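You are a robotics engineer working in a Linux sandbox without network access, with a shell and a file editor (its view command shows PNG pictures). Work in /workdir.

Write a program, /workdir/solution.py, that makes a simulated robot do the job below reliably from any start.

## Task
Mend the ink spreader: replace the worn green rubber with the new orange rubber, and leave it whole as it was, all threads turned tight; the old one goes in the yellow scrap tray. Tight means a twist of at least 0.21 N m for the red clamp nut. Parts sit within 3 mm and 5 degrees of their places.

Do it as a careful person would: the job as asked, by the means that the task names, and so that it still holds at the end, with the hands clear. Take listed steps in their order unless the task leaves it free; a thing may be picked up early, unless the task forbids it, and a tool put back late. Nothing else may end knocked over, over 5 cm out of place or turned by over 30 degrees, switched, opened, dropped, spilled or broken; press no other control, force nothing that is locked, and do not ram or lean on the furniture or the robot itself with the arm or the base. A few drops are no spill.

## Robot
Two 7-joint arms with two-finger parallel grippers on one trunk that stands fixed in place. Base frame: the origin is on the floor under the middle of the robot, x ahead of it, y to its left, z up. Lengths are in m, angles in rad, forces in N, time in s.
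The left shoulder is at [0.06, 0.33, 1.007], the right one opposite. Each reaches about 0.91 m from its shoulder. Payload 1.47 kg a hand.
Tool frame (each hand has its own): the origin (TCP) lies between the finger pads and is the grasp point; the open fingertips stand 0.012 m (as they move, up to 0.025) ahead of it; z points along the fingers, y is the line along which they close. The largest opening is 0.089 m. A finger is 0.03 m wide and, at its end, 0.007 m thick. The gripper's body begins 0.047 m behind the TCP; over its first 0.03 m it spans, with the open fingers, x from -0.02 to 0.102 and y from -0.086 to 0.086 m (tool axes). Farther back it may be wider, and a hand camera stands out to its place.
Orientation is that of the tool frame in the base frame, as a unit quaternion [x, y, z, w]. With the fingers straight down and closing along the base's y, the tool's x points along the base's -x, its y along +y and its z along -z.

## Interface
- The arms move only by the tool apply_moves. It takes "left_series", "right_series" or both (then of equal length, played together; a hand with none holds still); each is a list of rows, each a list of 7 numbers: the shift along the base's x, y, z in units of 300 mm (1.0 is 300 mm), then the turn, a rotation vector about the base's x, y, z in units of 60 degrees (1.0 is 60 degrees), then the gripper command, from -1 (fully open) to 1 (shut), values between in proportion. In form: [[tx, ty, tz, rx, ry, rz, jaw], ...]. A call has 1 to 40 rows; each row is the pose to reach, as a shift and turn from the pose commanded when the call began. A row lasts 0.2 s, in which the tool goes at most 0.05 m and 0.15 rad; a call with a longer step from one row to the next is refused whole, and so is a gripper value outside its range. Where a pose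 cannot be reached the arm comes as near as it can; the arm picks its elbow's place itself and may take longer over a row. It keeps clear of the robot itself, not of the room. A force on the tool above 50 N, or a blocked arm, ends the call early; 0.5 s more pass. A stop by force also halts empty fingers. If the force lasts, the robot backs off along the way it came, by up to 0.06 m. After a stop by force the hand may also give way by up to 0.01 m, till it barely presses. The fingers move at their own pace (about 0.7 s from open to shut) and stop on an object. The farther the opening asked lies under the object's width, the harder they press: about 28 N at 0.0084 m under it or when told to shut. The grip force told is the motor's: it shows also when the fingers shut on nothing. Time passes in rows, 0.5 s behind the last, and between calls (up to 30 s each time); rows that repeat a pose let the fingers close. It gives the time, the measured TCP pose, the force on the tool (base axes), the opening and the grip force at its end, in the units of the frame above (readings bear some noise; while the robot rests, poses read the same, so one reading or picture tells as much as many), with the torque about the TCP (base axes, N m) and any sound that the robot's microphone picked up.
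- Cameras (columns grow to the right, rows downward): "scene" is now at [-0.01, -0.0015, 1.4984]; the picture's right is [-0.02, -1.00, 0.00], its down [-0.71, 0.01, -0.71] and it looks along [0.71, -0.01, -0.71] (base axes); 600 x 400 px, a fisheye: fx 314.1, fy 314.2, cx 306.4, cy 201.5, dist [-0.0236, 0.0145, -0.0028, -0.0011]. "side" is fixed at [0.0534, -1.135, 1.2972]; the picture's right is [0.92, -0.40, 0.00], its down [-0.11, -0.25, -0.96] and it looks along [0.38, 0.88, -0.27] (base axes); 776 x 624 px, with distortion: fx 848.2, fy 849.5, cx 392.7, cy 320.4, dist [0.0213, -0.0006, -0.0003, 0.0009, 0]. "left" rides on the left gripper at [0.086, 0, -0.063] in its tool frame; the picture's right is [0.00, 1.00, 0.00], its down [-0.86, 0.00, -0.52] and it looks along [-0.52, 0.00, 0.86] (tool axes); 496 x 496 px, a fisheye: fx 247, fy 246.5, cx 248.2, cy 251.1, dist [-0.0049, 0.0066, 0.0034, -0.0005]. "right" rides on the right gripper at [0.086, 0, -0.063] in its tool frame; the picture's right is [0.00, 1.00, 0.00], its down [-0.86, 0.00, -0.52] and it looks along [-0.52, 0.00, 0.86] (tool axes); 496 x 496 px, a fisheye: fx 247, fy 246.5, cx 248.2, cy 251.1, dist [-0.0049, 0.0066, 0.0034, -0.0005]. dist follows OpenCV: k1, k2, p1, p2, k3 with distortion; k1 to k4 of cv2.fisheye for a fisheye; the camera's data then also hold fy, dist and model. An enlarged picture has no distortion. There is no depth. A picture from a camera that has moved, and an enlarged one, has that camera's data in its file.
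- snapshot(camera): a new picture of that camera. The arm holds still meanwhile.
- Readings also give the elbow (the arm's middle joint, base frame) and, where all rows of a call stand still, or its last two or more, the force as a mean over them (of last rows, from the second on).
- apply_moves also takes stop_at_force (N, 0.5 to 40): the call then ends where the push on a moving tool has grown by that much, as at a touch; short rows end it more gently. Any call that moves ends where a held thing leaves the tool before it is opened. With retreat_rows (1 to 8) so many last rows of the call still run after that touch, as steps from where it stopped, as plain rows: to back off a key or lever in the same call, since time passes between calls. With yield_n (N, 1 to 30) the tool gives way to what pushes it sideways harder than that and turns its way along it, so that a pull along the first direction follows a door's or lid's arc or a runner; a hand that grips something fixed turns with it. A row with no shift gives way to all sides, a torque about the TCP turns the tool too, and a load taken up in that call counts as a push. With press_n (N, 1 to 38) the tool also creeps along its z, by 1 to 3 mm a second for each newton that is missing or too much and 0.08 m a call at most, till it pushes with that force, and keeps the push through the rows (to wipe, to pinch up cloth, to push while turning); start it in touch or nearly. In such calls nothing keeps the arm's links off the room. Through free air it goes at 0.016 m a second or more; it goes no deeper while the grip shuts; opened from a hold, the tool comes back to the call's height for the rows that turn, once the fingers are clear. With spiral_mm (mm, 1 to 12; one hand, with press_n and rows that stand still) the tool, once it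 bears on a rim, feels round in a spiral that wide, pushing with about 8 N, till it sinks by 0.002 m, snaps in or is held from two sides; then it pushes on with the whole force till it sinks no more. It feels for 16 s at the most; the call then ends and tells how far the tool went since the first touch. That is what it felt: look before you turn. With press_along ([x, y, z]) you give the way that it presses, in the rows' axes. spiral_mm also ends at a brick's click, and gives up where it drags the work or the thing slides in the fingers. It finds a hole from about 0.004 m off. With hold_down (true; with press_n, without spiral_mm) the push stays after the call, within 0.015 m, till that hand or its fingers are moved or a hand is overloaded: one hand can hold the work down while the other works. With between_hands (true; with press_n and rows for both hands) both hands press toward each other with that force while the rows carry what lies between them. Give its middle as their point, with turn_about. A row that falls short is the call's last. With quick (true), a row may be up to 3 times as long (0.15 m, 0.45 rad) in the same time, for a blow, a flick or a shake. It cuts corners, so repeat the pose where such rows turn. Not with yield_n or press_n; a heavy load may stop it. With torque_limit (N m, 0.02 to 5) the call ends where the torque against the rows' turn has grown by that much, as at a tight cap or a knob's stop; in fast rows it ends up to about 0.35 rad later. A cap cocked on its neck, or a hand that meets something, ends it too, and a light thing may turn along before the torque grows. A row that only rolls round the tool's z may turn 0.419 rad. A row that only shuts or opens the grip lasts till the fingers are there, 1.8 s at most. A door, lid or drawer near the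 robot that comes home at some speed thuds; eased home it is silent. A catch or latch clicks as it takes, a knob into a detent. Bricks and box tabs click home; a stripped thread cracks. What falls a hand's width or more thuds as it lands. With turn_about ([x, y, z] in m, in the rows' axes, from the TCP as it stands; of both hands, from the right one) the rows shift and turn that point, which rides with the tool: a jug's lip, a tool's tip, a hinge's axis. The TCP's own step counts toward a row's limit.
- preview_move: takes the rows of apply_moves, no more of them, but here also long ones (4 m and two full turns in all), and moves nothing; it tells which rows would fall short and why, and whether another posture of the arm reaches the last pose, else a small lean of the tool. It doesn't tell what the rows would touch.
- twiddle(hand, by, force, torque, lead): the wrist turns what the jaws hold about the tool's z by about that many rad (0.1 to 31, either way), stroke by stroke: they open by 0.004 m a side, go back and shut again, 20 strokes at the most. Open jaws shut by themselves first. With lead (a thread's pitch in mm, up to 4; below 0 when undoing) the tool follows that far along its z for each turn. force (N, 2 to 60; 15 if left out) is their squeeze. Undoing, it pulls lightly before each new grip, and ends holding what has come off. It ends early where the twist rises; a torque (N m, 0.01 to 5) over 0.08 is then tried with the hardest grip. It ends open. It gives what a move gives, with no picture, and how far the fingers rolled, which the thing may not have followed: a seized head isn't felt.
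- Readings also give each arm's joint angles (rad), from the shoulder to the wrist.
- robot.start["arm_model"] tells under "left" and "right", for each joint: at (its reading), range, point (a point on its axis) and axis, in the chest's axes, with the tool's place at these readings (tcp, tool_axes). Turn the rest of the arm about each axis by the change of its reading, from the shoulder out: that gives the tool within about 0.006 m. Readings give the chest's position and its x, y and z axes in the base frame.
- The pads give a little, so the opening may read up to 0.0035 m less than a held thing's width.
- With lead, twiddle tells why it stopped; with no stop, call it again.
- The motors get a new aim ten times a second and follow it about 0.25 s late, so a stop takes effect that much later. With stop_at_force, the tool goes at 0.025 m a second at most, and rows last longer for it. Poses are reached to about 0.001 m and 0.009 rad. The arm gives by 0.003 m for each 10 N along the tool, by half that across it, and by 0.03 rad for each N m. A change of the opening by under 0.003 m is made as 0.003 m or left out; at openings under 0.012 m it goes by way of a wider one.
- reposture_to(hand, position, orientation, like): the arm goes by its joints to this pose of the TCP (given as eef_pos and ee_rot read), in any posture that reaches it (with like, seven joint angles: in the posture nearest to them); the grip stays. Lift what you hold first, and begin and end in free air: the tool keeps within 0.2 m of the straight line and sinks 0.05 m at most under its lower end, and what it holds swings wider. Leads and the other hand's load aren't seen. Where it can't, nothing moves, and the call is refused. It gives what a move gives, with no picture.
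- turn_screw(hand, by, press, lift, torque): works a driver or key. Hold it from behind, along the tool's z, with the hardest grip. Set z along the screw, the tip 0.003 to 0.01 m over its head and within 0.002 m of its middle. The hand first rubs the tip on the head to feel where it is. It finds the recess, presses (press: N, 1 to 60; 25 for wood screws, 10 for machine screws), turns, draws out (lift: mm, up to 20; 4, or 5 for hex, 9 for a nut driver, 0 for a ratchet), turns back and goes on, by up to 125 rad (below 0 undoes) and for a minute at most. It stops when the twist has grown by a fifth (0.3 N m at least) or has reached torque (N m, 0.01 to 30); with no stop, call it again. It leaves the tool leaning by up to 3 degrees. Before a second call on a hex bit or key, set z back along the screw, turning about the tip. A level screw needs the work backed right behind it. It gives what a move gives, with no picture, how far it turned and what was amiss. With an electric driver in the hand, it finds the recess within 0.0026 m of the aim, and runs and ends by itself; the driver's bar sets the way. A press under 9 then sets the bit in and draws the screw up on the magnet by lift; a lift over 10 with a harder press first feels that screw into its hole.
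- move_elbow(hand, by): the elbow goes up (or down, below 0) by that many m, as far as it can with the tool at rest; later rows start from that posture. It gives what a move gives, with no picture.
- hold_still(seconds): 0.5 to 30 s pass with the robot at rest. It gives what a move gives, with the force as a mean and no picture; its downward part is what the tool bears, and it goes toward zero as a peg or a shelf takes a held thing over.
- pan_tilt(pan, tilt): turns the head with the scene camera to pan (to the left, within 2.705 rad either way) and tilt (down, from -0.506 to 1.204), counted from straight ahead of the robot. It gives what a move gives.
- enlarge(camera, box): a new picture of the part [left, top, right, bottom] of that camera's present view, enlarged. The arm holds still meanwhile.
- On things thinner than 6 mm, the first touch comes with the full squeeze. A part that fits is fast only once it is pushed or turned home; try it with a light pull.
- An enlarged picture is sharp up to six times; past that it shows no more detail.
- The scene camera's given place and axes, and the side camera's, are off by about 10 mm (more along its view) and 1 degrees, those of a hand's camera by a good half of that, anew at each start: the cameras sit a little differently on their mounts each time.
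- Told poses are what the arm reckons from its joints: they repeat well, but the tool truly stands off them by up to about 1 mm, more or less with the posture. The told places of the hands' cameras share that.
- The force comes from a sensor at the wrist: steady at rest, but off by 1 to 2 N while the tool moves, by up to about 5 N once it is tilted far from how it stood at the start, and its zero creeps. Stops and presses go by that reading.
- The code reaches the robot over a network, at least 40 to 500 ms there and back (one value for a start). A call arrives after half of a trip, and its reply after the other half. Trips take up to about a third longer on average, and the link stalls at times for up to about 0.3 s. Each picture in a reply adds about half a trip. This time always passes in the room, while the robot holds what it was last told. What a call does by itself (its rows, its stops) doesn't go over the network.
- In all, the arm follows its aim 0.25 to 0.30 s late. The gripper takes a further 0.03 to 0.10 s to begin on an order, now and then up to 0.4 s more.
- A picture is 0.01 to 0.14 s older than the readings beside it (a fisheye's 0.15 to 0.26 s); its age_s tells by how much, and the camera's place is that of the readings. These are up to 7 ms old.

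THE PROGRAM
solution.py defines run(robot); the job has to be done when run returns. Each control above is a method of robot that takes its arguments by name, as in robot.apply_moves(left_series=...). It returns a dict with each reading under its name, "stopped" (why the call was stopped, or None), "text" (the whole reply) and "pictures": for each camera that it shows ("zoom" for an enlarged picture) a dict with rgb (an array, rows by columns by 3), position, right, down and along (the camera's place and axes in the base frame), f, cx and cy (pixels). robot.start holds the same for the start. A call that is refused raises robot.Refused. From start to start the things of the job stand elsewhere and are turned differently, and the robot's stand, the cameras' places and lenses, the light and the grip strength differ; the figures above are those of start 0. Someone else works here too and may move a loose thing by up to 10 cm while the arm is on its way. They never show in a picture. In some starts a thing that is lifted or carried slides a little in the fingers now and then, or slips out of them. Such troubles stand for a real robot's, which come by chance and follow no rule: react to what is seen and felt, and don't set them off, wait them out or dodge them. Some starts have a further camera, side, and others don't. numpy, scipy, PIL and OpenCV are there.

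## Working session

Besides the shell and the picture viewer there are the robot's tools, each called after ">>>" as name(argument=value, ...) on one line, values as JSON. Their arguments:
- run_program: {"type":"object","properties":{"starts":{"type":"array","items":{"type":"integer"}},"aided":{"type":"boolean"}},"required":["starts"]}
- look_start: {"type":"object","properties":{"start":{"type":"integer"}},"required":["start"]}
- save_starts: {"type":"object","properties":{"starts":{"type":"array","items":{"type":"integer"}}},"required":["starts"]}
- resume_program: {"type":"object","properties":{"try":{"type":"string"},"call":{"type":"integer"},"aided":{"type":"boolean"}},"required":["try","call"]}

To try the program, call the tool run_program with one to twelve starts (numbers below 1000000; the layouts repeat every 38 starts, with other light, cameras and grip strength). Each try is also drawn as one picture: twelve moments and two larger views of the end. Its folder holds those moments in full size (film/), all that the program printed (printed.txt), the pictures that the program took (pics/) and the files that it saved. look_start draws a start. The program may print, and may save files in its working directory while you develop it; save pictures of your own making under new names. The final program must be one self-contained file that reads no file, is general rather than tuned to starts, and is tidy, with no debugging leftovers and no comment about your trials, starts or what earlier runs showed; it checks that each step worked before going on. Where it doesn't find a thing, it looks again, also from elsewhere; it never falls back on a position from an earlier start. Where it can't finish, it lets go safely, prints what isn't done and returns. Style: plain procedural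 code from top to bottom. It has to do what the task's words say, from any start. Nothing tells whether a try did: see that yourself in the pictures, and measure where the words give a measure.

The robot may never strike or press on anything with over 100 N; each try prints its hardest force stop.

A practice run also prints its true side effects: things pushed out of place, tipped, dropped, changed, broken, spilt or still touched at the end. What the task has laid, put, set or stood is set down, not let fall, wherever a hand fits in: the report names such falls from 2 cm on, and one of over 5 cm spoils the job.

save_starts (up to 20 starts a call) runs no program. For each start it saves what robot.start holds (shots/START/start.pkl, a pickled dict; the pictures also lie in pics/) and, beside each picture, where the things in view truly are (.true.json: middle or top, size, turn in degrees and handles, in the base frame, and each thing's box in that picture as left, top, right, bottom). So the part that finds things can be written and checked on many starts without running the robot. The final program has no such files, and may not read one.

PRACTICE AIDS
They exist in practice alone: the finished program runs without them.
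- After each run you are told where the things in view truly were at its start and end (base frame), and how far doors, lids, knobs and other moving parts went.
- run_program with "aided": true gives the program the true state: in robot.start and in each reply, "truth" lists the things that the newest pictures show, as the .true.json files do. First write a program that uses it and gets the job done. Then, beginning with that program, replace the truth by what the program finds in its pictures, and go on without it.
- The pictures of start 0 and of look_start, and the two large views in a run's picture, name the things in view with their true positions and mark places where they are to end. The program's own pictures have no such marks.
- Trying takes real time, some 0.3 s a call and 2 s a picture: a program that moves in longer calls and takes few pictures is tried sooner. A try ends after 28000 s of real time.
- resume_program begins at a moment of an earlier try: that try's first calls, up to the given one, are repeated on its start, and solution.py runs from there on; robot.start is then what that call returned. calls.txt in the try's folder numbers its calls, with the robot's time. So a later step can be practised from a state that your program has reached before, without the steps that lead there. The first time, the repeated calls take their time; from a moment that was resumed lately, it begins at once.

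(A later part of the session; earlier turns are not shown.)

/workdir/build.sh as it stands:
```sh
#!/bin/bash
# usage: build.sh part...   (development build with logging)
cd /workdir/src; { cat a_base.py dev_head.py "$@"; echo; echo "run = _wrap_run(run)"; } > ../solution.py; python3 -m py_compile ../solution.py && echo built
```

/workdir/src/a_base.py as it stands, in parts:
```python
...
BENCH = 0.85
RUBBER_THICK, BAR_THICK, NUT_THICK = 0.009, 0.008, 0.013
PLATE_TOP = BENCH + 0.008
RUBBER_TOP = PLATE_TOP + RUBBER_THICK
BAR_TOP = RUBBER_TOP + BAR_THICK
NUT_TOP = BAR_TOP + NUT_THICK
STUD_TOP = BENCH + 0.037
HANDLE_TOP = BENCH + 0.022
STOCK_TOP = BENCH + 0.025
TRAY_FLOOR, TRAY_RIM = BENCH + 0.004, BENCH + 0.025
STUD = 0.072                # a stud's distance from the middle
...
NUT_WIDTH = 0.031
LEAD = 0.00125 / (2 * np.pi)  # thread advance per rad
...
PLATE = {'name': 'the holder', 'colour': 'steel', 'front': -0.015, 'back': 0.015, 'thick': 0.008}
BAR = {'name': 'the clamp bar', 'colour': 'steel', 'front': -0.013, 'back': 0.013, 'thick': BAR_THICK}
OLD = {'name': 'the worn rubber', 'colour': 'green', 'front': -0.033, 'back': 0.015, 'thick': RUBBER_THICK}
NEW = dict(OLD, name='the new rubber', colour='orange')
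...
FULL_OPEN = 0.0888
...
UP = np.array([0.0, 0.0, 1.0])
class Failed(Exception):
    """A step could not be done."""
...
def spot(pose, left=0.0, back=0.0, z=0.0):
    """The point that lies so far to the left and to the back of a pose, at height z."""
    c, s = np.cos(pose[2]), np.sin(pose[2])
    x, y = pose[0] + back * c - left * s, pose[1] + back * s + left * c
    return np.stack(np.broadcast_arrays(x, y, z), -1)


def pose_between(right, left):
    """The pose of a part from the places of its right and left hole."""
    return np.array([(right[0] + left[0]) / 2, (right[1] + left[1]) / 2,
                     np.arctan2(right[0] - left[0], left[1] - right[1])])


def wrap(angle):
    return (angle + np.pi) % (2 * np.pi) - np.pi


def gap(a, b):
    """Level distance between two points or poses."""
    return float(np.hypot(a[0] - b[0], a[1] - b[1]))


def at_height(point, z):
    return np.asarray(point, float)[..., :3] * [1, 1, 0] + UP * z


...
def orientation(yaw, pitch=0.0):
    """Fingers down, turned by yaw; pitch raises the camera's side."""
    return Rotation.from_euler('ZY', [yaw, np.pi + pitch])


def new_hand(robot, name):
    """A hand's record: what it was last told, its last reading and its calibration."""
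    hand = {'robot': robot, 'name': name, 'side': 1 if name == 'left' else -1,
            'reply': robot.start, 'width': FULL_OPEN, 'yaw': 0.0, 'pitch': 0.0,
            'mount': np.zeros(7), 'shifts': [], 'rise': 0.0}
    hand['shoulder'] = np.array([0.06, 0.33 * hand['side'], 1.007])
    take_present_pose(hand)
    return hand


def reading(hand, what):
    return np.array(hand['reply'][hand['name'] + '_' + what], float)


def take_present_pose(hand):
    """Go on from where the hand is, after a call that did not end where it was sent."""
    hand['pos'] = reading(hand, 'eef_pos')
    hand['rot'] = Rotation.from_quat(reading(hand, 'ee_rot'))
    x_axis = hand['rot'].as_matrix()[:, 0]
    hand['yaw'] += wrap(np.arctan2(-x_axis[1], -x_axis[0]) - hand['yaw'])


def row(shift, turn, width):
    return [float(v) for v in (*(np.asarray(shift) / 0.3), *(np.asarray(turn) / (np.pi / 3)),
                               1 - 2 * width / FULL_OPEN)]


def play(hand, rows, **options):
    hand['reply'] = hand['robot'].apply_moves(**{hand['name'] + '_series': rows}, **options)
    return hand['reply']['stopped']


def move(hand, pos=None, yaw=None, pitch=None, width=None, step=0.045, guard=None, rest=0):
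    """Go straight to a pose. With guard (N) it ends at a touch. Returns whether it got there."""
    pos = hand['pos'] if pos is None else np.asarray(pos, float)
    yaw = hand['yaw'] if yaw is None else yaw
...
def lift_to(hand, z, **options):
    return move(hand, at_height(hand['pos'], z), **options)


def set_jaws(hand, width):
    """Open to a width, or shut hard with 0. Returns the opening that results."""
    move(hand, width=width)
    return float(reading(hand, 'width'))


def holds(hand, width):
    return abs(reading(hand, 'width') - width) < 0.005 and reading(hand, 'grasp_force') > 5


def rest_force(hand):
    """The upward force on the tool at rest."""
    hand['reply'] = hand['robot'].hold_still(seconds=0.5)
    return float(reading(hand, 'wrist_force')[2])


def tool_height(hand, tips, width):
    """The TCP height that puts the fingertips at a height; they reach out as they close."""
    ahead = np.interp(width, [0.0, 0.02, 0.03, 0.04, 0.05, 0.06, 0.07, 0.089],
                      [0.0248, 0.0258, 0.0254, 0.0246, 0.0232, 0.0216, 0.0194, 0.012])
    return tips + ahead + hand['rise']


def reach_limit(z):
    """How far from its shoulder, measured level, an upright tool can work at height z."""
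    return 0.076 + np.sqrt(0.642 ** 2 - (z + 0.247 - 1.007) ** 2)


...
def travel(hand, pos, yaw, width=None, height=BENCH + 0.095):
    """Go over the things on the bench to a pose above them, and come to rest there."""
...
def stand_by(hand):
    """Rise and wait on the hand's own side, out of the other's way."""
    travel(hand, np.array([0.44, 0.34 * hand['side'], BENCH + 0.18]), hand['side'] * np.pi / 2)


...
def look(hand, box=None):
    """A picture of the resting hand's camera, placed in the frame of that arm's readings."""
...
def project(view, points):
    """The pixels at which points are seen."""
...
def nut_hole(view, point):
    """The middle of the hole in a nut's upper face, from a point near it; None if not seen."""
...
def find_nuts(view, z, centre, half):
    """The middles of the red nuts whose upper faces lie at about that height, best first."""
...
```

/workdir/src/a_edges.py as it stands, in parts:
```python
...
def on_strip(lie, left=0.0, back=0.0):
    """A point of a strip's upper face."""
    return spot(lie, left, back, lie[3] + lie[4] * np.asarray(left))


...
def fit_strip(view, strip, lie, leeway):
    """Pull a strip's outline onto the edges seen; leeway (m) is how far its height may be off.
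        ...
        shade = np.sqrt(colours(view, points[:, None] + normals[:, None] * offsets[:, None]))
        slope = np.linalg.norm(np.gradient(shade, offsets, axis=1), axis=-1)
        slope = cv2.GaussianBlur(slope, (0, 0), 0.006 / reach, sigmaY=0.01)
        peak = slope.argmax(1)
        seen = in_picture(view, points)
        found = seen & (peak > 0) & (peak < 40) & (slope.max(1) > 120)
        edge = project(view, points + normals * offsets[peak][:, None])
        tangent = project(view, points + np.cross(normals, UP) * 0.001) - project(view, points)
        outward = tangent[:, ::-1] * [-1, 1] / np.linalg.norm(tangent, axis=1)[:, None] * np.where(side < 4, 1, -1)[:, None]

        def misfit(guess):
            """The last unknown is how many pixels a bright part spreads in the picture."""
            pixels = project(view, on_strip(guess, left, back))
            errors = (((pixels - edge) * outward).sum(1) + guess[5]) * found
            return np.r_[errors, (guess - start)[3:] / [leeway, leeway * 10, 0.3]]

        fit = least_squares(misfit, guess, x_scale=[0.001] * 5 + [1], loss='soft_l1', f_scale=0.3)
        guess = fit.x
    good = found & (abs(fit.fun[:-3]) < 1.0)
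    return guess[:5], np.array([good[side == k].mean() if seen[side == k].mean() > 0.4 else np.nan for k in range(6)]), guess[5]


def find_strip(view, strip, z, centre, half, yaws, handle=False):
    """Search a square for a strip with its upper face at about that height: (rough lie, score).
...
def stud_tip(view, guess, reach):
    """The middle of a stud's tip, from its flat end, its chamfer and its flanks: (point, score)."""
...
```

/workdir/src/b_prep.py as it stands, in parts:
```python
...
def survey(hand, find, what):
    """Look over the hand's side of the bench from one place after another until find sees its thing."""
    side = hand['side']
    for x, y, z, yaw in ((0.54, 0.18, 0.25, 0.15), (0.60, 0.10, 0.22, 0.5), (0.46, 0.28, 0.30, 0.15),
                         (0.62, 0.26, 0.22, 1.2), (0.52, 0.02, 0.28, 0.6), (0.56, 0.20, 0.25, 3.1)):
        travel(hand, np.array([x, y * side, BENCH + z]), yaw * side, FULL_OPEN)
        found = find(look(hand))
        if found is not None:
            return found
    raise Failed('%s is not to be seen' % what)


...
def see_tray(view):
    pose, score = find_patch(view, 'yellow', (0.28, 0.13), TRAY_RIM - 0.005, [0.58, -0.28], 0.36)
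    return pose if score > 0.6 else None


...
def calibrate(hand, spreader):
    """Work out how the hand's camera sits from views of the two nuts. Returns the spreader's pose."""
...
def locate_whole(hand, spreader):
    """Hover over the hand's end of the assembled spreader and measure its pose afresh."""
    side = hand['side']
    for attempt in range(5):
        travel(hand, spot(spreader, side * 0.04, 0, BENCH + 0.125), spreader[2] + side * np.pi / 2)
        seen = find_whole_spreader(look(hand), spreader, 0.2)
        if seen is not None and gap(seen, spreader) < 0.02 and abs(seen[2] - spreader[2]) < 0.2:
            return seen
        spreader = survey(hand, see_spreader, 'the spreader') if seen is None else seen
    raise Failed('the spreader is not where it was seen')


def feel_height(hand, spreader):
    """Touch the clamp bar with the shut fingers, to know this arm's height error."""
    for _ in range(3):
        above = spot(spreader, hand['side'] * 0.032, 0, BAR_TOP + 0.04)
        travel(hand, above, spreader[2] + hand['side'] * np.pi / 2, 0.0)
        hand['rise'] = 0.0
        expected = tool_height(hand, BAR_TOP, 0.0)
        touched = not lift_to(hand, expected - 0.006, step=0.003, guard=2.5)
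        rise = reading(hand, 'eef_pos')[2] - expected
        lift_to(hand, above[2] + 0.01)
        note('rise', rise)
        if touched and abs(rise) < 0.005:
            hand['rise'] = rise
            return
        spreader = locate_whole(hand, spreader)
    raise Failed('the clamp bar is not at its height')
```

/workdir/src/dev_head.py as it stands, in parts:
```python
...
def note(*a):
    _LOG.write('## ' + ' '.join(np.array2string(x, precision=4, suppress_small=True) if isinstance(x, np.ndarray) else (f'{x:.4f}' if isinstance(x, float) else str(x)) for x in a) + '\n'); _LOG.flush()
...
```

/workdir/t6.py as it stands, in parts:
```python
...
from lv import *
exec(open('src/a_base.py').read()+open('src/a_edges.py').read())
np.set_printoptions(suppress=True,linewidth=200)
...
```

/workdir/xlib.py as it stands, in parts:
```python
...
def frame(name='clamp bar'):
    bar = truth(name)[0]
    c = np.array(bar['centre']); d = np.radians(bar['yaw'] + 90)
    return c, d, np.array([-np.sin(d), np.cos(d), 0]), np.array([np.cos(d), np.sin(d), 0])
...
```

```bash
cd /workdir; python3 - <<'EOF'
s=open('src/a_edges.py').read()
s=s.replace("tangent[:, ::-1] * [-1, 1] / np.linalg.norm(tangent, axis=1)[:, None] * np.where(side < 4, 1, -1)[:, None]","tangent[:, ::-1] * [1, -1] * (np.where(side < 4, 1, -1) / np.linalg.norm(tangent, axis=1))[:, None]")
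s=s.replace(" for k in range(6)]), guess[5]"," for k in range(6)])")
open('src/a_edges.py','w').write(s)
s=open('src/a_base.py').read()
s=s.replace('''def play(hand, rows, **options):
    hand['reply'] = hand['robot'].apply_moves(**{hand['name'] + '_series': rows}, **options)
    return hand['reply']['stopped']
''','''def play(hand, rows, **options):
    """Run rows, and make sure that what the hand carries is still in it."""
    hand['reply'] = hand['robot'].apply_moves(**{hand['name'] + '_series': rows}, **options)
    if hand['load'] and not holds(hand, hand['load']['width']):
        take_present_pose(hand)
        raise Failed('%s slipped from the fingers' % hand['load']['name'])
    return hand['reply']['stopped']
''')
s=s.replace("'mount': np.zeros(7), 'shifts': [], 'rise': 0.0}","'load': None, 'mount': np.zeros(7), 'shifts': [], 'rise': 0.0}")
s=s.replace('''def rest_force(hand):
    """The upward force on the tool at rest."""
    hand['reply'] = hand['robot'].hold_still(seconds=0.5)
    return float(reading(hand, 'wrist_force')[2])
''','''def settle(hand, pos, yaw, pitch=0.0):
    """Go to a pose and take out what the arm falls short of it."""
    move(hand, pos, yaw, pitch, rest=2)
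    for _ in range(3):
        short = pos - reading(hand, 'eef_pos')
        turn = (orientation(yaw, pitch) * Rotation.from_quat(reading(hand, 'ee_rot')).inv()).as_rotvec()[2]
        if np.linalg.norm(short) < 0.0003 and abs(turn) < 0.002:
            break
        move(hand, hand['pos'] + np.clip(short, -0.001, 0.001) * 0.7, hand['yaw'] + np.clip(turn, -0.01, 0.01) * 0.7, rest=1)


def rest_force(hand):
    """The upward force on the tool at rest."""
    hand['reply'] = hand['robot'].hold_still(seconds=0.5)
    return float(reading(hand, 'wrist_force')[2])


def facing(hand, pose):
    """The hand's yaw for working at its end of a part: jaws across it, camera over its middle."""
    middle = hand['side'] * np.radians(165)
    return middle + wrap(pose[2] + hand['side'] * np.pi / 2 - middle)
''')
open('src/a_base.py','w').write(s)
s=open('src/b_prep.py').read()
s=s.replace("travel(hand, np.array([x, y * side, BENCH + z]), yaw * side, FULL_OPEN)","travel(hand, np.array([x, y * side, BENCH + z]), yaw * side, None if hand['load'] else FULL_OPEN)")
s=s.replace("spreader[2] + side * np.pi / 2)","facing(hand, spreader))").replace("spreader[2] + hand['side'] * np.pi / 2, 0.0)","facing(hand, spreader), 0.0)")
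open('src/b_prep.py','w').write(s)
EOF
cat > src/c_strips.py <<'EOF'


# ---------------------------------------------------------------- bar and rubbers

def see_strip(view, strip, guess, half):
    """A strip's lie, looked for first where it should be and then all round; None if not seen."""
    near = guess[2] + np.radians(np.arange(-8, 9, 2))
    anyhow = np.radians(np.arange(-180, 180, 2.5) if strip is NEW else np.arange(-90, 90, 2.5))
    if strip is OLD:
        anyhow = np.r_[anyhow, anyhow + np.pi]
    searches = [(guess[3], 0.025, near, 0.0002), (guess[3], half, anyhow, 0.01)]
    searches += [(BENCH + height + strip['thick'], half, anyhow, 0.01) for height in (0.0, 0.015, 0.03)]
    for z, span, yaws, leeway in searches:
        rough, score = find_strip(view, strip, z, guess, span, yaws)
        lie, shares = fit_strip(view, strip, rough, leeway)
        note('see', strip['name'], score, lie, shares)
        if score > 0.55 and np.nanmin(shares[:4], initial=1) > 0.45 and np.nansum(shares[:4]) > 2.1:
            return lie
    return None


def locate_strip(hand, strip, guess):
    """Hover over a strip and measure its lie."""
    for _ in range(5):
        travel(hand, spot(guess, hand['side'] * 0.04, 0, guess[3] + 0.105), facing(hand, guess), 0.065)
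        lie = see_strip(look(hand), strip, guess, 0.15)
        if lie is not None and gap(lie, guess) < 0.015 and abs(wrap(lie[2] - guess[2])) < 0.15:
            return lie
        guess = survey(hand, lambda view: see_strip(view, strip, guess, 0.3), strip['name']) if lie is None else lie
    raise Failed('%s cannot be measured' % strip['name'])


def tool_frame(hand):
    return reading(hand, 'eef_pos'), Rotation.from_quat(reading(hand, 'ee_rot'))


def note_grip(hand, lie):
    """Remember where the holes of the held strip are in the tool's frame."""
    place, turn = tool_frame(hand)
    hand['load']['holes'] = turn.inv().apply(on_strip(lie, np.array([-STUD, STUD])) - place)


def held_lie(hand):
    place, turn = tool_frame(hand)
    right, left = place + turn.apply(hand['load']['holes'])
    return np.r_[pose_between(right, left), (right[2] + left[2]) / 2, (left[2] - right[2]) / (2 * STUD)]


def tool_pose_for(hand, pose, z):
    """The tool's position, yaw and pitch that put the held strip level at a pose, its upper face at z."""
    right, left = hand['load']['holes']
    pitch = np.arctan((left - right)[2] / (left - right)[0])
    line = orientation(0.0, pitch).apply(left - right)
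    yaw = facing(hand, pose)
    yaw += wrap(pose[2] + np.pi / 2 - np.arctan2(line[1], line[0]) - yaw)
    return spot(pose, 0, 0, z) - orientation(yaw, pitch).apply((right + left) / 2), yaw, pitch


def grip_shift(hand):
    """How the held strip is seen to lie, against what is remembered: left, back, yaw, height, slope."""
    strip, lie = hand['load']['strip'], held_lie(hand)
    squash = (strip['back'] - strip['front'] - reading(hand, 'width')) / 2
    seen, shares = fit_strip(look(hand), dict(strip, front=strip['front'] + squash, back=strip['back'] - squash), lie, 0.01)
    shift = seen - lie
    shift[:2] = Rotation.from_euler('z', -lie[2]).apply([*shift[:2], 0])[1::-1]
    note('grip', shift * 1000, shares)
    return shift


def take_strip(hand, strip, lie):
    """Grip a strip near the hand's end of it and lift it to carrying height."""
    width = strip['back'] - strip['front']
    grip = on_strip(lie, hand['side'] * GRIP, (strip['front'] + strip['back']) / 2)
    low = tool_height(hand, grip[2] - strip['thick'] + 0.0012, width)
    travel(hand, at_height(grip, low + 0.035), facing(hand, lie), width + 0.014)
    empty = rest_force(hand)
    lift_to(hand, low, step=0.005, guard=5)
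    if hand['pos'][2] > low + 0.003:
        raise Failed('something is in the way of the fingers at %s' % strip['name'])
    set_jaws(hand, 0.0)
    if not holds(hand, width):
        raise Failed('%s was not gripped' % strip['name'])
    hand['load'] = {'name': strip['name'], 'strip': strip, 'width': width}
    note_grip(hand, lie)
    hand['load']['bias'] = grip_shift(hand)
    for z in (hand['pos'][2] + 0.007, tool_pose_for(hand, lie, CARRY + strip['thick'])[0][2]):
        lift_to(hand, z, step=0.004)
        weight = empty - rest_force(hand)
        note('weight', weight)
        if weight > 3.2:
            raise Failed('%s sticks' % strip['name'])
    grip_shift(hand)


def carry_strip(hand, pose):
    pos, yaw, pitch = tool_pose_for(hand, pose, CARRY + hand['load']['strip']['thick'])
    if not move(hand, pos, yaw, pitch, step=0.03, rest=2):
        raise Failed('the %s hand cannot get to its place' % hand['name'])


def release(hand):
    """Open the fingers a little and rise."""
    width, hand['load'] = hand['load']['width'], None
    set_jaws(hand, width + 0.014)
    lift_to(hand, hand['pos'][2] + 0.045)


def set_strip_down(hand, pose, floor):
    """Carry the held strip to a pose and set it down on what is there. Returns its lie."""
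    strip = hand['load']['strip']
    carry_strip(hand, pose)
    grip_shift(hand)
    low = tool_pose_for(hand, pose, floor + strip['thick'])[0][2]
    lift_to(hand, low - 0.004, step=0.003, guard=3.5)
    lie = held_lie(hand)
    note('set down', lie[3] - floor - strip['thick'])
    release(hand)
    return lie


def see_stud(hand, view, guess):
    """A stud's tip from an enlarged picture of where it should be; None if not seen."""
    corner = np.clip(np.round(project(view, at_height(guess, STUD_TOP - 0.002))) - 45, 0, np.array(view['rgb'].shape[1::-1]) - 90)
    tip, score = stud_tip(look(hand, [int(v) for v in (*corner, *(corner + 90))]), guess, 0.005)
    note('stud', (tip - at_height(guess, STUD_TOP)) * 1000, score)
    return tip if score > 0.33 else None


def see_holder(view, top, centre, half):
    """The holder's rough pose, from its handle and the strip that lies uppermost on it."""
    strip, z = top
    lie, score = find_strip(view, strip, z, centre, half, np.radians(np.arange(-90, 90, 2.0)), handle=True)
    note('holder', lie, score)
    return lie[:3] if score > 0.45 else None


def locate_studs(hand, holder, top):
    """With a strip in the hand, go alongside the holder and measure both studs. Returns its pose."""
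    side = hand['side']
    for attempt in range(4):
        aside = 0.05 if gap(spot(holder, 0, 0.05), hand['shoulder']) < reach_limit(CARRY + 0.03) else -0.05
        middle = (hand['load']['strip']['front'] + hand['load']['strip']['back']) / 2
        tips = {}
        for end, along in ((side, 0.0), (-side, -0.05)):
            carry_strip(hand, [*spot(holder, side * along, aside - middle)[:2], holder[2]])
            view = look(hand)
            tips[end] = see_stud(hand, view, spot(holder, end * STUD))
        if tips[1] is not None and tips[-1] is not None and abs(gap(tips[1], tips[-1]) - 2 * STUD) < 0.0015:
            note('studs apart', gap(tips[1], tips[-1]))
            return pose_between(tips[-1], tips[1])
        seen = see_holder(view, top, holder, 0.12) if attempt == 0 else None
        holder = survey(hand, lambda view: see_holder(view, top, holder, 0.2), 'the holder') if seen is None else seen
    raise Failed('the studs cannot be measured')


def lay_on_studs(hand, holder, top, trial=(0, 0, 0)):
    """Put the held strip on the studs, down on the strip that lies uppermost. Returns the holder's pose."""
    strip = hand['load']['strip']
    holder = locate_studs(hand, holder, top)
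    carry_strip(hand, holder)
    shift = grip_shift(hand)
    lie = held_lie(hand)
    note_grip(hand, np.r_[spot(lie, 0, shift[1])[:2], lie[2] + shift[2], lie[3:]])
    aim = np.r_[spot(holder, trial[0], trial[1])[:2], holder[2] + trial[2]]
    pos, yaw, pitch = tool_pose_for(hand, aim, STUD_TOP + 0.002 + strip['thick'])
    settle(hand, pos, yaw, pitch)
    free = rest_force(hand)
    note('over studs', held_lie(hand), holder)
    for _ in range(3):
        lift_to(hand, hand['pos'][2] - 0.002, step=0.002)
        note('push', rest_force(hand) - free)
    seat = tool_pose_for(hand, aim, top[1] + strip['thick'])[0][2]
    lift_to(hand, seat - 0.003, step=0.003, guard=5)
    note('seated', held_lie(hand)[3] - top[1] - strip['thick'], rest_force(hand) - free)
    grip_shift(hand)
    release(hand)
    return holder
EOF
cat > src/d_nuts.py <<'EOF'


# ---------------------------------------------------------------- nuts

def roll(hand, angle, advance=0.0, pace=0.41, **options):
    """Turn the tool about its own axis, rising by advance for each rad. Returns whether it was stopped."""
    count = int(np.ceil(abs(angle) / pace))
    rows = [row(UP * advance * angle * k / count, UP * angle * k / count, hand['width']) for k in range(1, count + 1)]
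    wrist = reading(hand, 'joint angles')[6]
    stopped = play(hand, rows, **options)
    if stopped:
        hand['yaw'] += hand['side'] * (reading(hand, 'joint angles')[6] - wrist)
        take_present_pose(hand)
    else:
        hand['pos'] = hand['pos'] + UP * advance * angle
        hand['yaw'] += angle
        hand['rot'] = orientation(hand['yaw'])
    return stopped


def wind_up(hand, sense):
    """Let go of the nut, turn the wrist as far back as a stroke in that sense needs, and grip again."""
    set_jaws(hand, NUT_WIDTH + 0.011)
    roll(hand, -hand['side'] * reading(hand, 'joint angles')[6] - sense * STROKE / 2)
    set_jaws(hand, 0.0)
    if not holds(hand, NUT_WIDTH):
        raise Failed('the nut is not between the fingers')


def see_nut(view, guess, half, other):
    nuts = [nut for nut in find_nuts(view, guess[2], guess, half) if gap(nut, other) > 0.025]
    return min(nuts, key=lambda nut: gap(nut, guess), default=None)


def locate_nut(hand, guess, other, yaw):
    """Measure the middle of a nut's upper face, from straight above and then aslant."""
    for _ in range(5):
        rays = []
        for behind in (0.06, 0.0):
            travel(hand, spot([*guess[:2], yaw], 0, behind, guess[2] + 0.06), yaw, NUT_WIDTH + 0.015)
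            view = look(hand)
            nut = see_nut(view, guess, 0.13, other)
            if nut is None or gap(nut, guess) > 0.02:
                break
            rays.append((view['place'], (nut - view['place']) / np.linalg.norm(nut - view['place'])))
        else:
            sideways = [np.eye(3) - np.outer(ray, ray) for _, ray in rays]
            return np.linalg.solve(sum(sideways), sum(s @ place for s, (place, _) in zip(sideways, rays)))
        guess = survey(hand, lambda view: see_nut(view, guess, 0.25, other), 'a nut') if nut is None else nut
    raise Failed('a nut cannot be measured')


def grip_nut(hand, nut):
    """Come down round a nut from just above it and shut the fingers."""
    low = tool_height(hand, nut[2] - NUT_THICK + NUT_GRIP, NUT_WIDTH)
    settle(hand, at_height(nut, low + 0.02), hand['yaw'])
    lift_to(hand, low, step=0.005, guard=5)
    if hand['pos'][2] > low + 0.002:
        raise Failed('something is in the way of the fingers at a nut')
    set_jaws(hand, 0.0)
    if not holds(hand, NUT_WIDTH):
        raise Failed('a nut was not gripped')


def nut_height(hand, bottom):
    """The TCP height that puts the held nut's underside at a height."""
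    return tool_height(hand, bottom + NUT_GRIP, NUT_WIDTH)


def undo_nut(hand):
    """Turn the gripped nut until a light pull lifts it off its stud."""
    for stroke in range(14):
        wind_up(hand, 1)
        roll(hand, STROKE, LEAD)
        if stroke >= 6:
            z, slack = hand['pos'][2], rest_force(hand)
            lift_to(hand, z + 0.004, step=0.002)
            pull = slack - rest_force(hand)
            note('pull', pull)
            if pull < 2.0:
                hand['load'] = {'name': 'a nut', 'width': NUT_WIDTH}
                lift_to(hand, nut_height(hand, CARRY), step=0.004)
                return
            lift_to(hand, z, step=0.002)
    raise Failed('a nut does not come off')


def park_nut(hand, holder):
    """Set the held nut down beside the handle. Returns the middle of its upper face."""
    place = spot(holder, hand['side'] * NUT_PARK[0], NUT_PARK[1], BENCH + NUT_THICK)
    roll(hand, facing(hand, holder) - hand['yaw'])
    travel(hand, at_height(place, hand['pos'][2]), hand['yaw'])
    lift_to(hand, nut_height(hand, BENCH) - 0.003, step=0.003, guard=3)
    note('parked', hand['pos'][2] - nut_height(hand, BENCH))
    release(hand)
    return place


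def set_nut_on(hand, holder, trial=(0, 0)):
    """Bring the held nut to its stud and lower it onto the thread's start."""
    side, yaw = hand['side'], facing(hand, holder)
    stud = spot(holder, side * STUD)
    travel(hand, spot(holder, side * (STUD + 0.035), 0, nut_height(hand, CARRY)), yaw)
    view = look(hand)
    tip = see_stud(hand, view, stud)
    tool = reading(hand, 'eef_pos')
    middle = nut_hole(view, at_height(tool, tool[2] - nut_height(hand, -NUT_THICK)))
    note('nut in hand', (middle - tool) * 1000)
    aim = tip - (middle - tool) + spot([0, 0, holder[2]], *trial)
    travel(hand, at_height(aim, hand['pos'][2]), yaw)
    settle(hand, at_height(aim, nut_height(hand, STUD_TOP + 0.002)), yaw)
    lift_to(hand, nut_height(hand, STUD_TOP - 0.009), step=0.002, guard=3)
    note('nut on', reading(hand, 'eef_pos')[2] - nut_height(hand, STUD_TOP), rest_force(hand))
    hand['load'] = None
EOF
cat > src/x2.py <<'EOF'

GRIP, CARRY, STROKE, NUT_GRIP, NUT_PARK = 0.068, STUD_TOP + 0.008, 5.6, 0.003, (0.085, 0.06)
def save(name, *things):
    _pickle.dump([{k: v for k, v in h.items() if k != 'robot'} if isinstance(h, dict) else h for h in things], open(name + '.pkl', 'wb')); note('SAVED', name, _N[0])
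def run(robot):
    L, R = new_hand(robot, 'left'), new_hand(robot, 'right')
    stock = survey(L, see_stock, 'stock'); stand_by(L)
    tray = survey(R, see_tray, 'tray')
    sp = survey(R, see_spreader, 'spreader')
    sp = calibrate(R, sp); feel_height(R, sp); stand_by(R)
    sp = calibrate(L, sp); feel_height(L, sp)
    parks = {}
    for hand in (L, R):
        s = hand['side']
        nut = locate_nut(hand, spot(sp, s * STUD, 0, NUT_TOP), spot(sp, -s * STUD), facing(hand, sp)); note('nut', nut - spot(sp, s * STUD, 0, NUT_TOP))
        grip_nut(hand, at_height(nut, NUT_TOP)); undo_nut(hand); parks[s] = park_nut(hand, sp)
        if s > 0: stand_by(hand)
    take_strip(R, BAR, locate_strip(R, BAR, np.r_[sp, BAR_TOP, 0]))
    bar = set_strip_down(R, [*spot(sp, 0, 0.06)[:2], sp[2]], HANDLE_TOP)
    travel(R, spot(tray, -0.04, 0, BENCH + 0.19), facing(R, tray)); tray = see_tray(look(R)); note('tray', tray)
    take_strip(R, OLD, locate_strip(R, OLD, np.r_[sp, RUBBER_TOP, 0]))
    set_strip_down(R, [*spot(tray, 0, 0.009)[:2], tray[2]], TRAY_FLOOR); stand_by(R)
    take_strip(L, NEW, locate_strip(L, NEW, np.r_[spot(stock, 0, 0.009)[:2], stock[2], STOCK_TOP, 0]))
    save('s1', L, R, sp, bar, parks[1], parks[-1])
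    sp = lay_on_studs(L, sp, (PLATE, PLATE_TOP))
    take_strip(L, BAR, locate_strip(L, BAR, bar))
    save('s2', L, R, sp, bar, parks[1], parks[-1])
    sp = lay_on_studs(L, sp, (NEW, RUBBER_TOP))
    nut = locate_nut(L, parks[1], parks[-1], facing(L, sp)); note('nut', nut - parks[1])
    grip_nut(L, at_height(nut, BENCH + NUT_THICK)); L['load'] = {'name': 'a nut', 'width': NUT_WIDTH}
    lift_to(L, nut_height(L, CARRY), step=0.01)
    save('s3', L, R, sp, bar, parks[1], parks[-1])
    set_nut_on(L, sp); look(L)
    for k in range(5):
        wind_up(L, -1); roll(L, -STROKE, LEAD); note('F', rest_force(L))
    look(L)
    save('s4', L, R, sp, bar, parks[1], parks[-1])
EOF
./build.sh a_edges.py b_prep.py c_strips.py d_nuts.py x2.py
```

```text
built
```

>>> run_program(starts=[0,5,13,30], aided=true)

```text
start 0: the program crashed; ended at 361 s after 261 calls; force stops 0; side effects: sq nut0 is still touched; picture: runs/010_start0/film.png
truly, at the start (base frame, m): spreader holder middle [0.624, -0.012, 0.868], turned -73.0 degrees; new orange rubber middle [0.542, 0.289, 0.87], turned -84.0 degrees; clamp bar middle [0.589, -0.022, 0.871], turned -73.0 degrees; red clamp nut middle [0.568, 0.047, 0.881], turned -73.0 degrees; red clamp nut middle [0.61, -0.091, 0.881], turned -73.0 degrees; worn green rubber middle [0.58, -0.025, 0.862], turned -73.0 degrees; scrap top [0.552, -0.3, 0.854], turned -90.0 degrees; rubber stock board middle [0.542, 0.289, 0.858], turned -84.0 degrees; yellow scrap tray middle [0.552, -0.3, 0.862], turned -90.0 degrees
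truly, at the end (base frame, m): spreader holder middle [0.622, -0.011, 0.868], turned -70.0 degrees; new orange rubber middle [0.579, -0.025, 0.862], turned -70.0 degrees; clamp bar middle [0.587, -0.023, 0.871], turned -71.0 degrees; red clamp nut middle [0.55, 0.078, 0.902], turned 135.0 degrees; red clamp nut middle [0.671, -0.087, 0.856], turned -46.0 degrees; worn green rubber middle [0.551, -0.299, 0.858], turned -90.0 degrees; scrap top [0.552, -0.3, 0.854], turned -90.0 degrees; yellow scrap tray middle [0.552, -0.3, 0.862], turned -90.0 degrees; rubber stock board middle [0.542, 0.289, 0.858], turned -84.0 degrees; spreader leaflet middle [0.868, -0.004, 0.983], turned -95.0 degrees; first near wing screw middle [0.388, -0.646, 0.875], turned to 0.0 degrees (shut 0.0, open 180.0); first near register stop middle [0.392, -0.646, 0.843], slid to 0.0 (shut -0.04, open 0.04); front panel of the first station middle [0.627, -0.632, 0.85], its own corners [[0.588, -0.475, 0.85], [0.584, -0.775, 0.85], [0.69, -0.799, 0.85], [0.702, -0.481, 0.85]], 100% lying open
truly, parts that move: first near wing screw turns from 0 (shut) to 180 (open) degrees: 0 at the start, 0 to 0 on the way, 0 at the end; first near register stop slides from -40 (shut) to 40 (open) mm: 0 at the start, 0 to 0 on the way, 0 at the end
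Traceback (most recent call last):
  File "solution.py", line 409, in _run
    try: fn(_Proxy(robot))
         ~~^^^^^^^^^^^^^^^
  File "solution.py", line 953, in run
    set_nut_on(L, sp); look(L)
    ~~~~~~~~~~^^^^^^^
  File "solution.py", line 914, in set_nut_on
    note('nut in hand', (middle - tool) * 1000)
                         ~~~~~~~^~~~~~
TypeError: unsupported operand type(s) for -: 'NoneType' and 'float'

start 5: the program ran to its end; ended at 493 s after 297 calls; force stops 0; side effects: sq nut0 is still touched; picture: runs/010_start5/film.png
truly, at the start (base frame, m): spreader holder middle [0.554, -0.065, 0.868], turned -103.0 degrees; new orange rubber middle [0.552, 0.229, 0.87], turned -90.0 degrees; clamp bar middle [0.519, -0.057, 0.871], turned -103.0 degrees; red clamp nut middle [0.536, 0.013, 0.881], turned -103.0 degrees; red clamp nut middle [0.502, -0.127, 0.881], turned -103.0 degrees; worn green rubber middle [0.51, -0.055, 0.862], turned -103.0 degrees; scrap top [0.557, -0.347, 0.854], turned -85.0 degrees; rubber stock board middle [0.552, 0.229, 0.858], turned -90.0 degrees; yellow scrap tray middle [0.557, -0.347, 0.862], turned -85.0 degrees
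truly, at the end (base frame, m): spreader holder middle [0.553, -0.065, 0.868], turned -102.0 degrees; new orange rubber middle [0.509, -0.055, 0.862], turned -102.0 degrees; clamp bar middle [0.517, -0.057, 0.871], turned -102.0 degrees; red clamp nut middle [0.532, 0.013, 0.883], turned -68.0 degrees; red clamp nut middle [0.556, -0.154, 0.856], turned -122.0 degrees; worn green rubber middle [0.558, -0.348, 0.858], turned -85.0 degrees; scrap top [0.558, -0.347, 0.854], turned -85.0 degrees; yellow scrap tray middle [0.558, -0.347, 0.862], turned -85.0 degrees; rubber stock board middle [0.552, 0.229, 0.858], turned -90.0 degrees; spreader leaflet middle [0.859, -0.043, 0.983], turned -87.0 degrees; first near wing screw middle [0.388, -0.696, 0.875], turned to 0.0 degrees (shut 0.0, open 180.0); first near register stop middle [0.393, -0.696, 0.843], slid to 0.0 (shut -0.04, open 0.04); front panel of the first station middle [0.627, -0.682, 0.85], its own corners [[0.588, -0.524, 0.85], [0.584, -0.825, 0.85], [0.69, -0.849, 0.85], [0.702, -0.53, 0.85]], 100% lying open
truly, parts that move: first near register stop slides from -40 (shut) to 40 (open) mm: 0 at the start, 0 to 0 on the way, 0 at the end; first near wing screw turns from 0 (shut) to 180 (open) degrees: 0 at the start, 0 to 0 on the way, 0 at the end

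start 13: the program crashed; ended at 403 s after 264 calls; force stops 0; side effects: sq nut0 is still touched; picture: runs/010_start13/film.png
truly, at the start (base frame, m): spreader holder middle [0.513, 0.055, 0.868], turned -90.0 degrees; new orange rubber middle [0.543, 0.325, 0.87], turned -92.0 degrees; clamp bar middle [0.477, 0.055, 0.871], turned -90.0 degrees; red clamp nut middle [0.477, 0.127, 0.881], turned -90.0 degrees; red clamp nut middle [0.477, -0.017, 0.881], turned -90.0 degrees; worn green rubber middle [0.468, 0.055, 0.862], turned -90.0 degrees; scrap top [0.544, -0.245, 0.854], turned -97.0 degrees; yellow scrap tray middle [0.544, -0.245, 0.862], turned -97.0 degrees; rubber stock board middle [0.543, 0.325, 0.858], turned -92.0 degrees
truly, at the end (base frame, m): spreader holder middle [0.512, 0.055, 0.868], turned -89.0 degrees; new orange rubber middle [0.467, 0.054, 0.862], turned -89.0 degrees; clamp bar middle [0.475, 0.054, 0.871], turned -89.0 degrees; red clamp nut middle [0.475, 0.161, 0.902], turned 123.0 degrees; red clamp nut middle [0.536, -0.03, 0.856], turned -107.0 degrees; worn green rubber middle [0.545, -0.244, 0.858], turned -98.0 degrees; scrap top [0.544, -0.245, 0.854], turned -97.0 degrees; rubber stock board middle [0.543, 0.325, 0.858], turned -92.0 degrees; yellow scrap tray middle [0.544, -0.245, 0.862], turned -97.0 degrees; first near wing screw middle [0.388, -0.596, 0.875], turned to 0.0 degrees (shut 0.0, open 180.0); first near register stop middle [0.392, -0.596, 0.843], slid to 0.0 (shut -0.04, open 0.04); front panel of the first station middle [0.627, -0.582, 0.85], its own corners [[0.588, -0.425, 0.85], [0.584, -0.725, 0.85], [0.69, -0.749, 0.85], [0.702, -0.431, 0.85]], 100% lying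 open; spreader leaflet middle [0.844, 0.05, 0.983], turned -86.0 degrees
truly, parts that move: first near register stop slides from -40 (shut) to 40 (open) mm: 0 at the start, 0 to 0 on the way, 0 at the end; first near wing screw turns from 0 (shut) to 180 (open) degrees: 0 at the start, 0 to 0 on the way, 0 at the end
Traceback (most recent call last):
  File "solution.py", line 409, in _run
    try: fn(_Proxy(robot))
         ~~^^^^^^^^^^^^^^^
  File "solution.py", line 953, in run
    set_nut_on(L, sp); look(L)
    ~~~~~~~~~~^^^^^^^
  File "solution.py", line 914, in set_nut_on
    note('nut in hand', (middle - tool) * 1000)
                         ~~~~~~~^~~~~~
TypeError: unsupported operand type(s) for -: 'NoneType' and 'float'

start 30: the program crashed; ended at 415 s after 266 calls; force stops 0; side effects: sq nut0 is still touched; picture: runs/010_start30/film.png
truly, at the start (base frame, m): spreader holder middle [0.531, -0.014, 0.868], turned -82.0 degrees; new orange rubber middle [0.537, 0.284, 0.87], turned -85.0 degrees; clamp bar middle [0.495, -0.019, 0.871], turned -82.0 degrees; red clamp nut middle [0.485, 0.052, 0.881], turned -82.0 degrees; red clamp nut middle [0.505, -0.09, 0.881], turned -82.0 degrees; worn green rubber middle [0.486, -0.02, 0.862], turned -82.0 degrees; scrap top [0.57, -0.295, 0.854], turned -90.0 degrees; rubber stock board middle [0.537, 0.284, 0.858], turned -85.0 degrees; yellow scrap tray middle [0.57, -0.295, 0.862], turned -90.0 degrees
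truly, at the end (base frame, m): spreader holder middle [0.531, -0.013, 0.868], turned -81.0 degrees; new orange rubber middle [0.486, -0.02, 0.862], turned -81.0 degrees; clamp bar middle [0.496, -0.019, 0.871], turned -80.0 degrees; red clamp nut middle [0.477, 0.086, 0.901], turned 122.0 degrees; red clamp nut middle [0.567, -0.093, 0.856], turned -80.0 degrees; worn green rubber middle [0.569, -0.293, 0.858], turned -90.0 degrees; scrap top [0.57, -0.295, 0.854], turned -90.0 degrees; rubber stock board middle [0.537, 0.284, 0.858], turned -85.0 degrees; yellow scrap tray middle [0.57, -0.295, 0.862], turned -90.0 degrees; first near wing screw middle [0.388, -0.646, 0.875], turned to 0.0 degrees (shut 0.0, open 180.0); first near register stop middle [0.392, -0.646, 0.843], slid to 0.0 (shut -0.04, open 0.04); front panel of the first station middle [0.627, -0.632, 0.85], its own corners [[0.588, -0.475, 0.85], [0.584, -0.775, 0.85], [0.69, -0.799, 0.85], [0.702, -0.481, 0.85]], 100% lying open; spreader leaflet middle [0.869, -0.017, 0.983], turned -98.0 degrees
truly, parts that move: first near wing screw turns from 0 (shut) to 180 (open) degrees: 0 at the start, 0 to 0 on the way, 0 at the end; first near register stop slides from -40 (shut) to 40 (open) mm: 0 at the start, 0 to 0 on the way, 0 at the end
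Traceback (most recent call last):
  File "solution.py", line 409, in _run
    try: fn(_Proxy(robot))
         ~~^^^^^^^^^^^^^^^
  File "solution.py", line 953, in run
    set_nut_on(L, sp); look(L)
    ~~~~~~~~~~^^^^^^^
  File "solution.py", line 914, in set_nut_on
    note('nut in hand', (middle - tool) * 1000)
                         ~~~~~~~^~~~~~
TypeError: unsupported operand type(s) for -: 'NoneType' and 'float'
```

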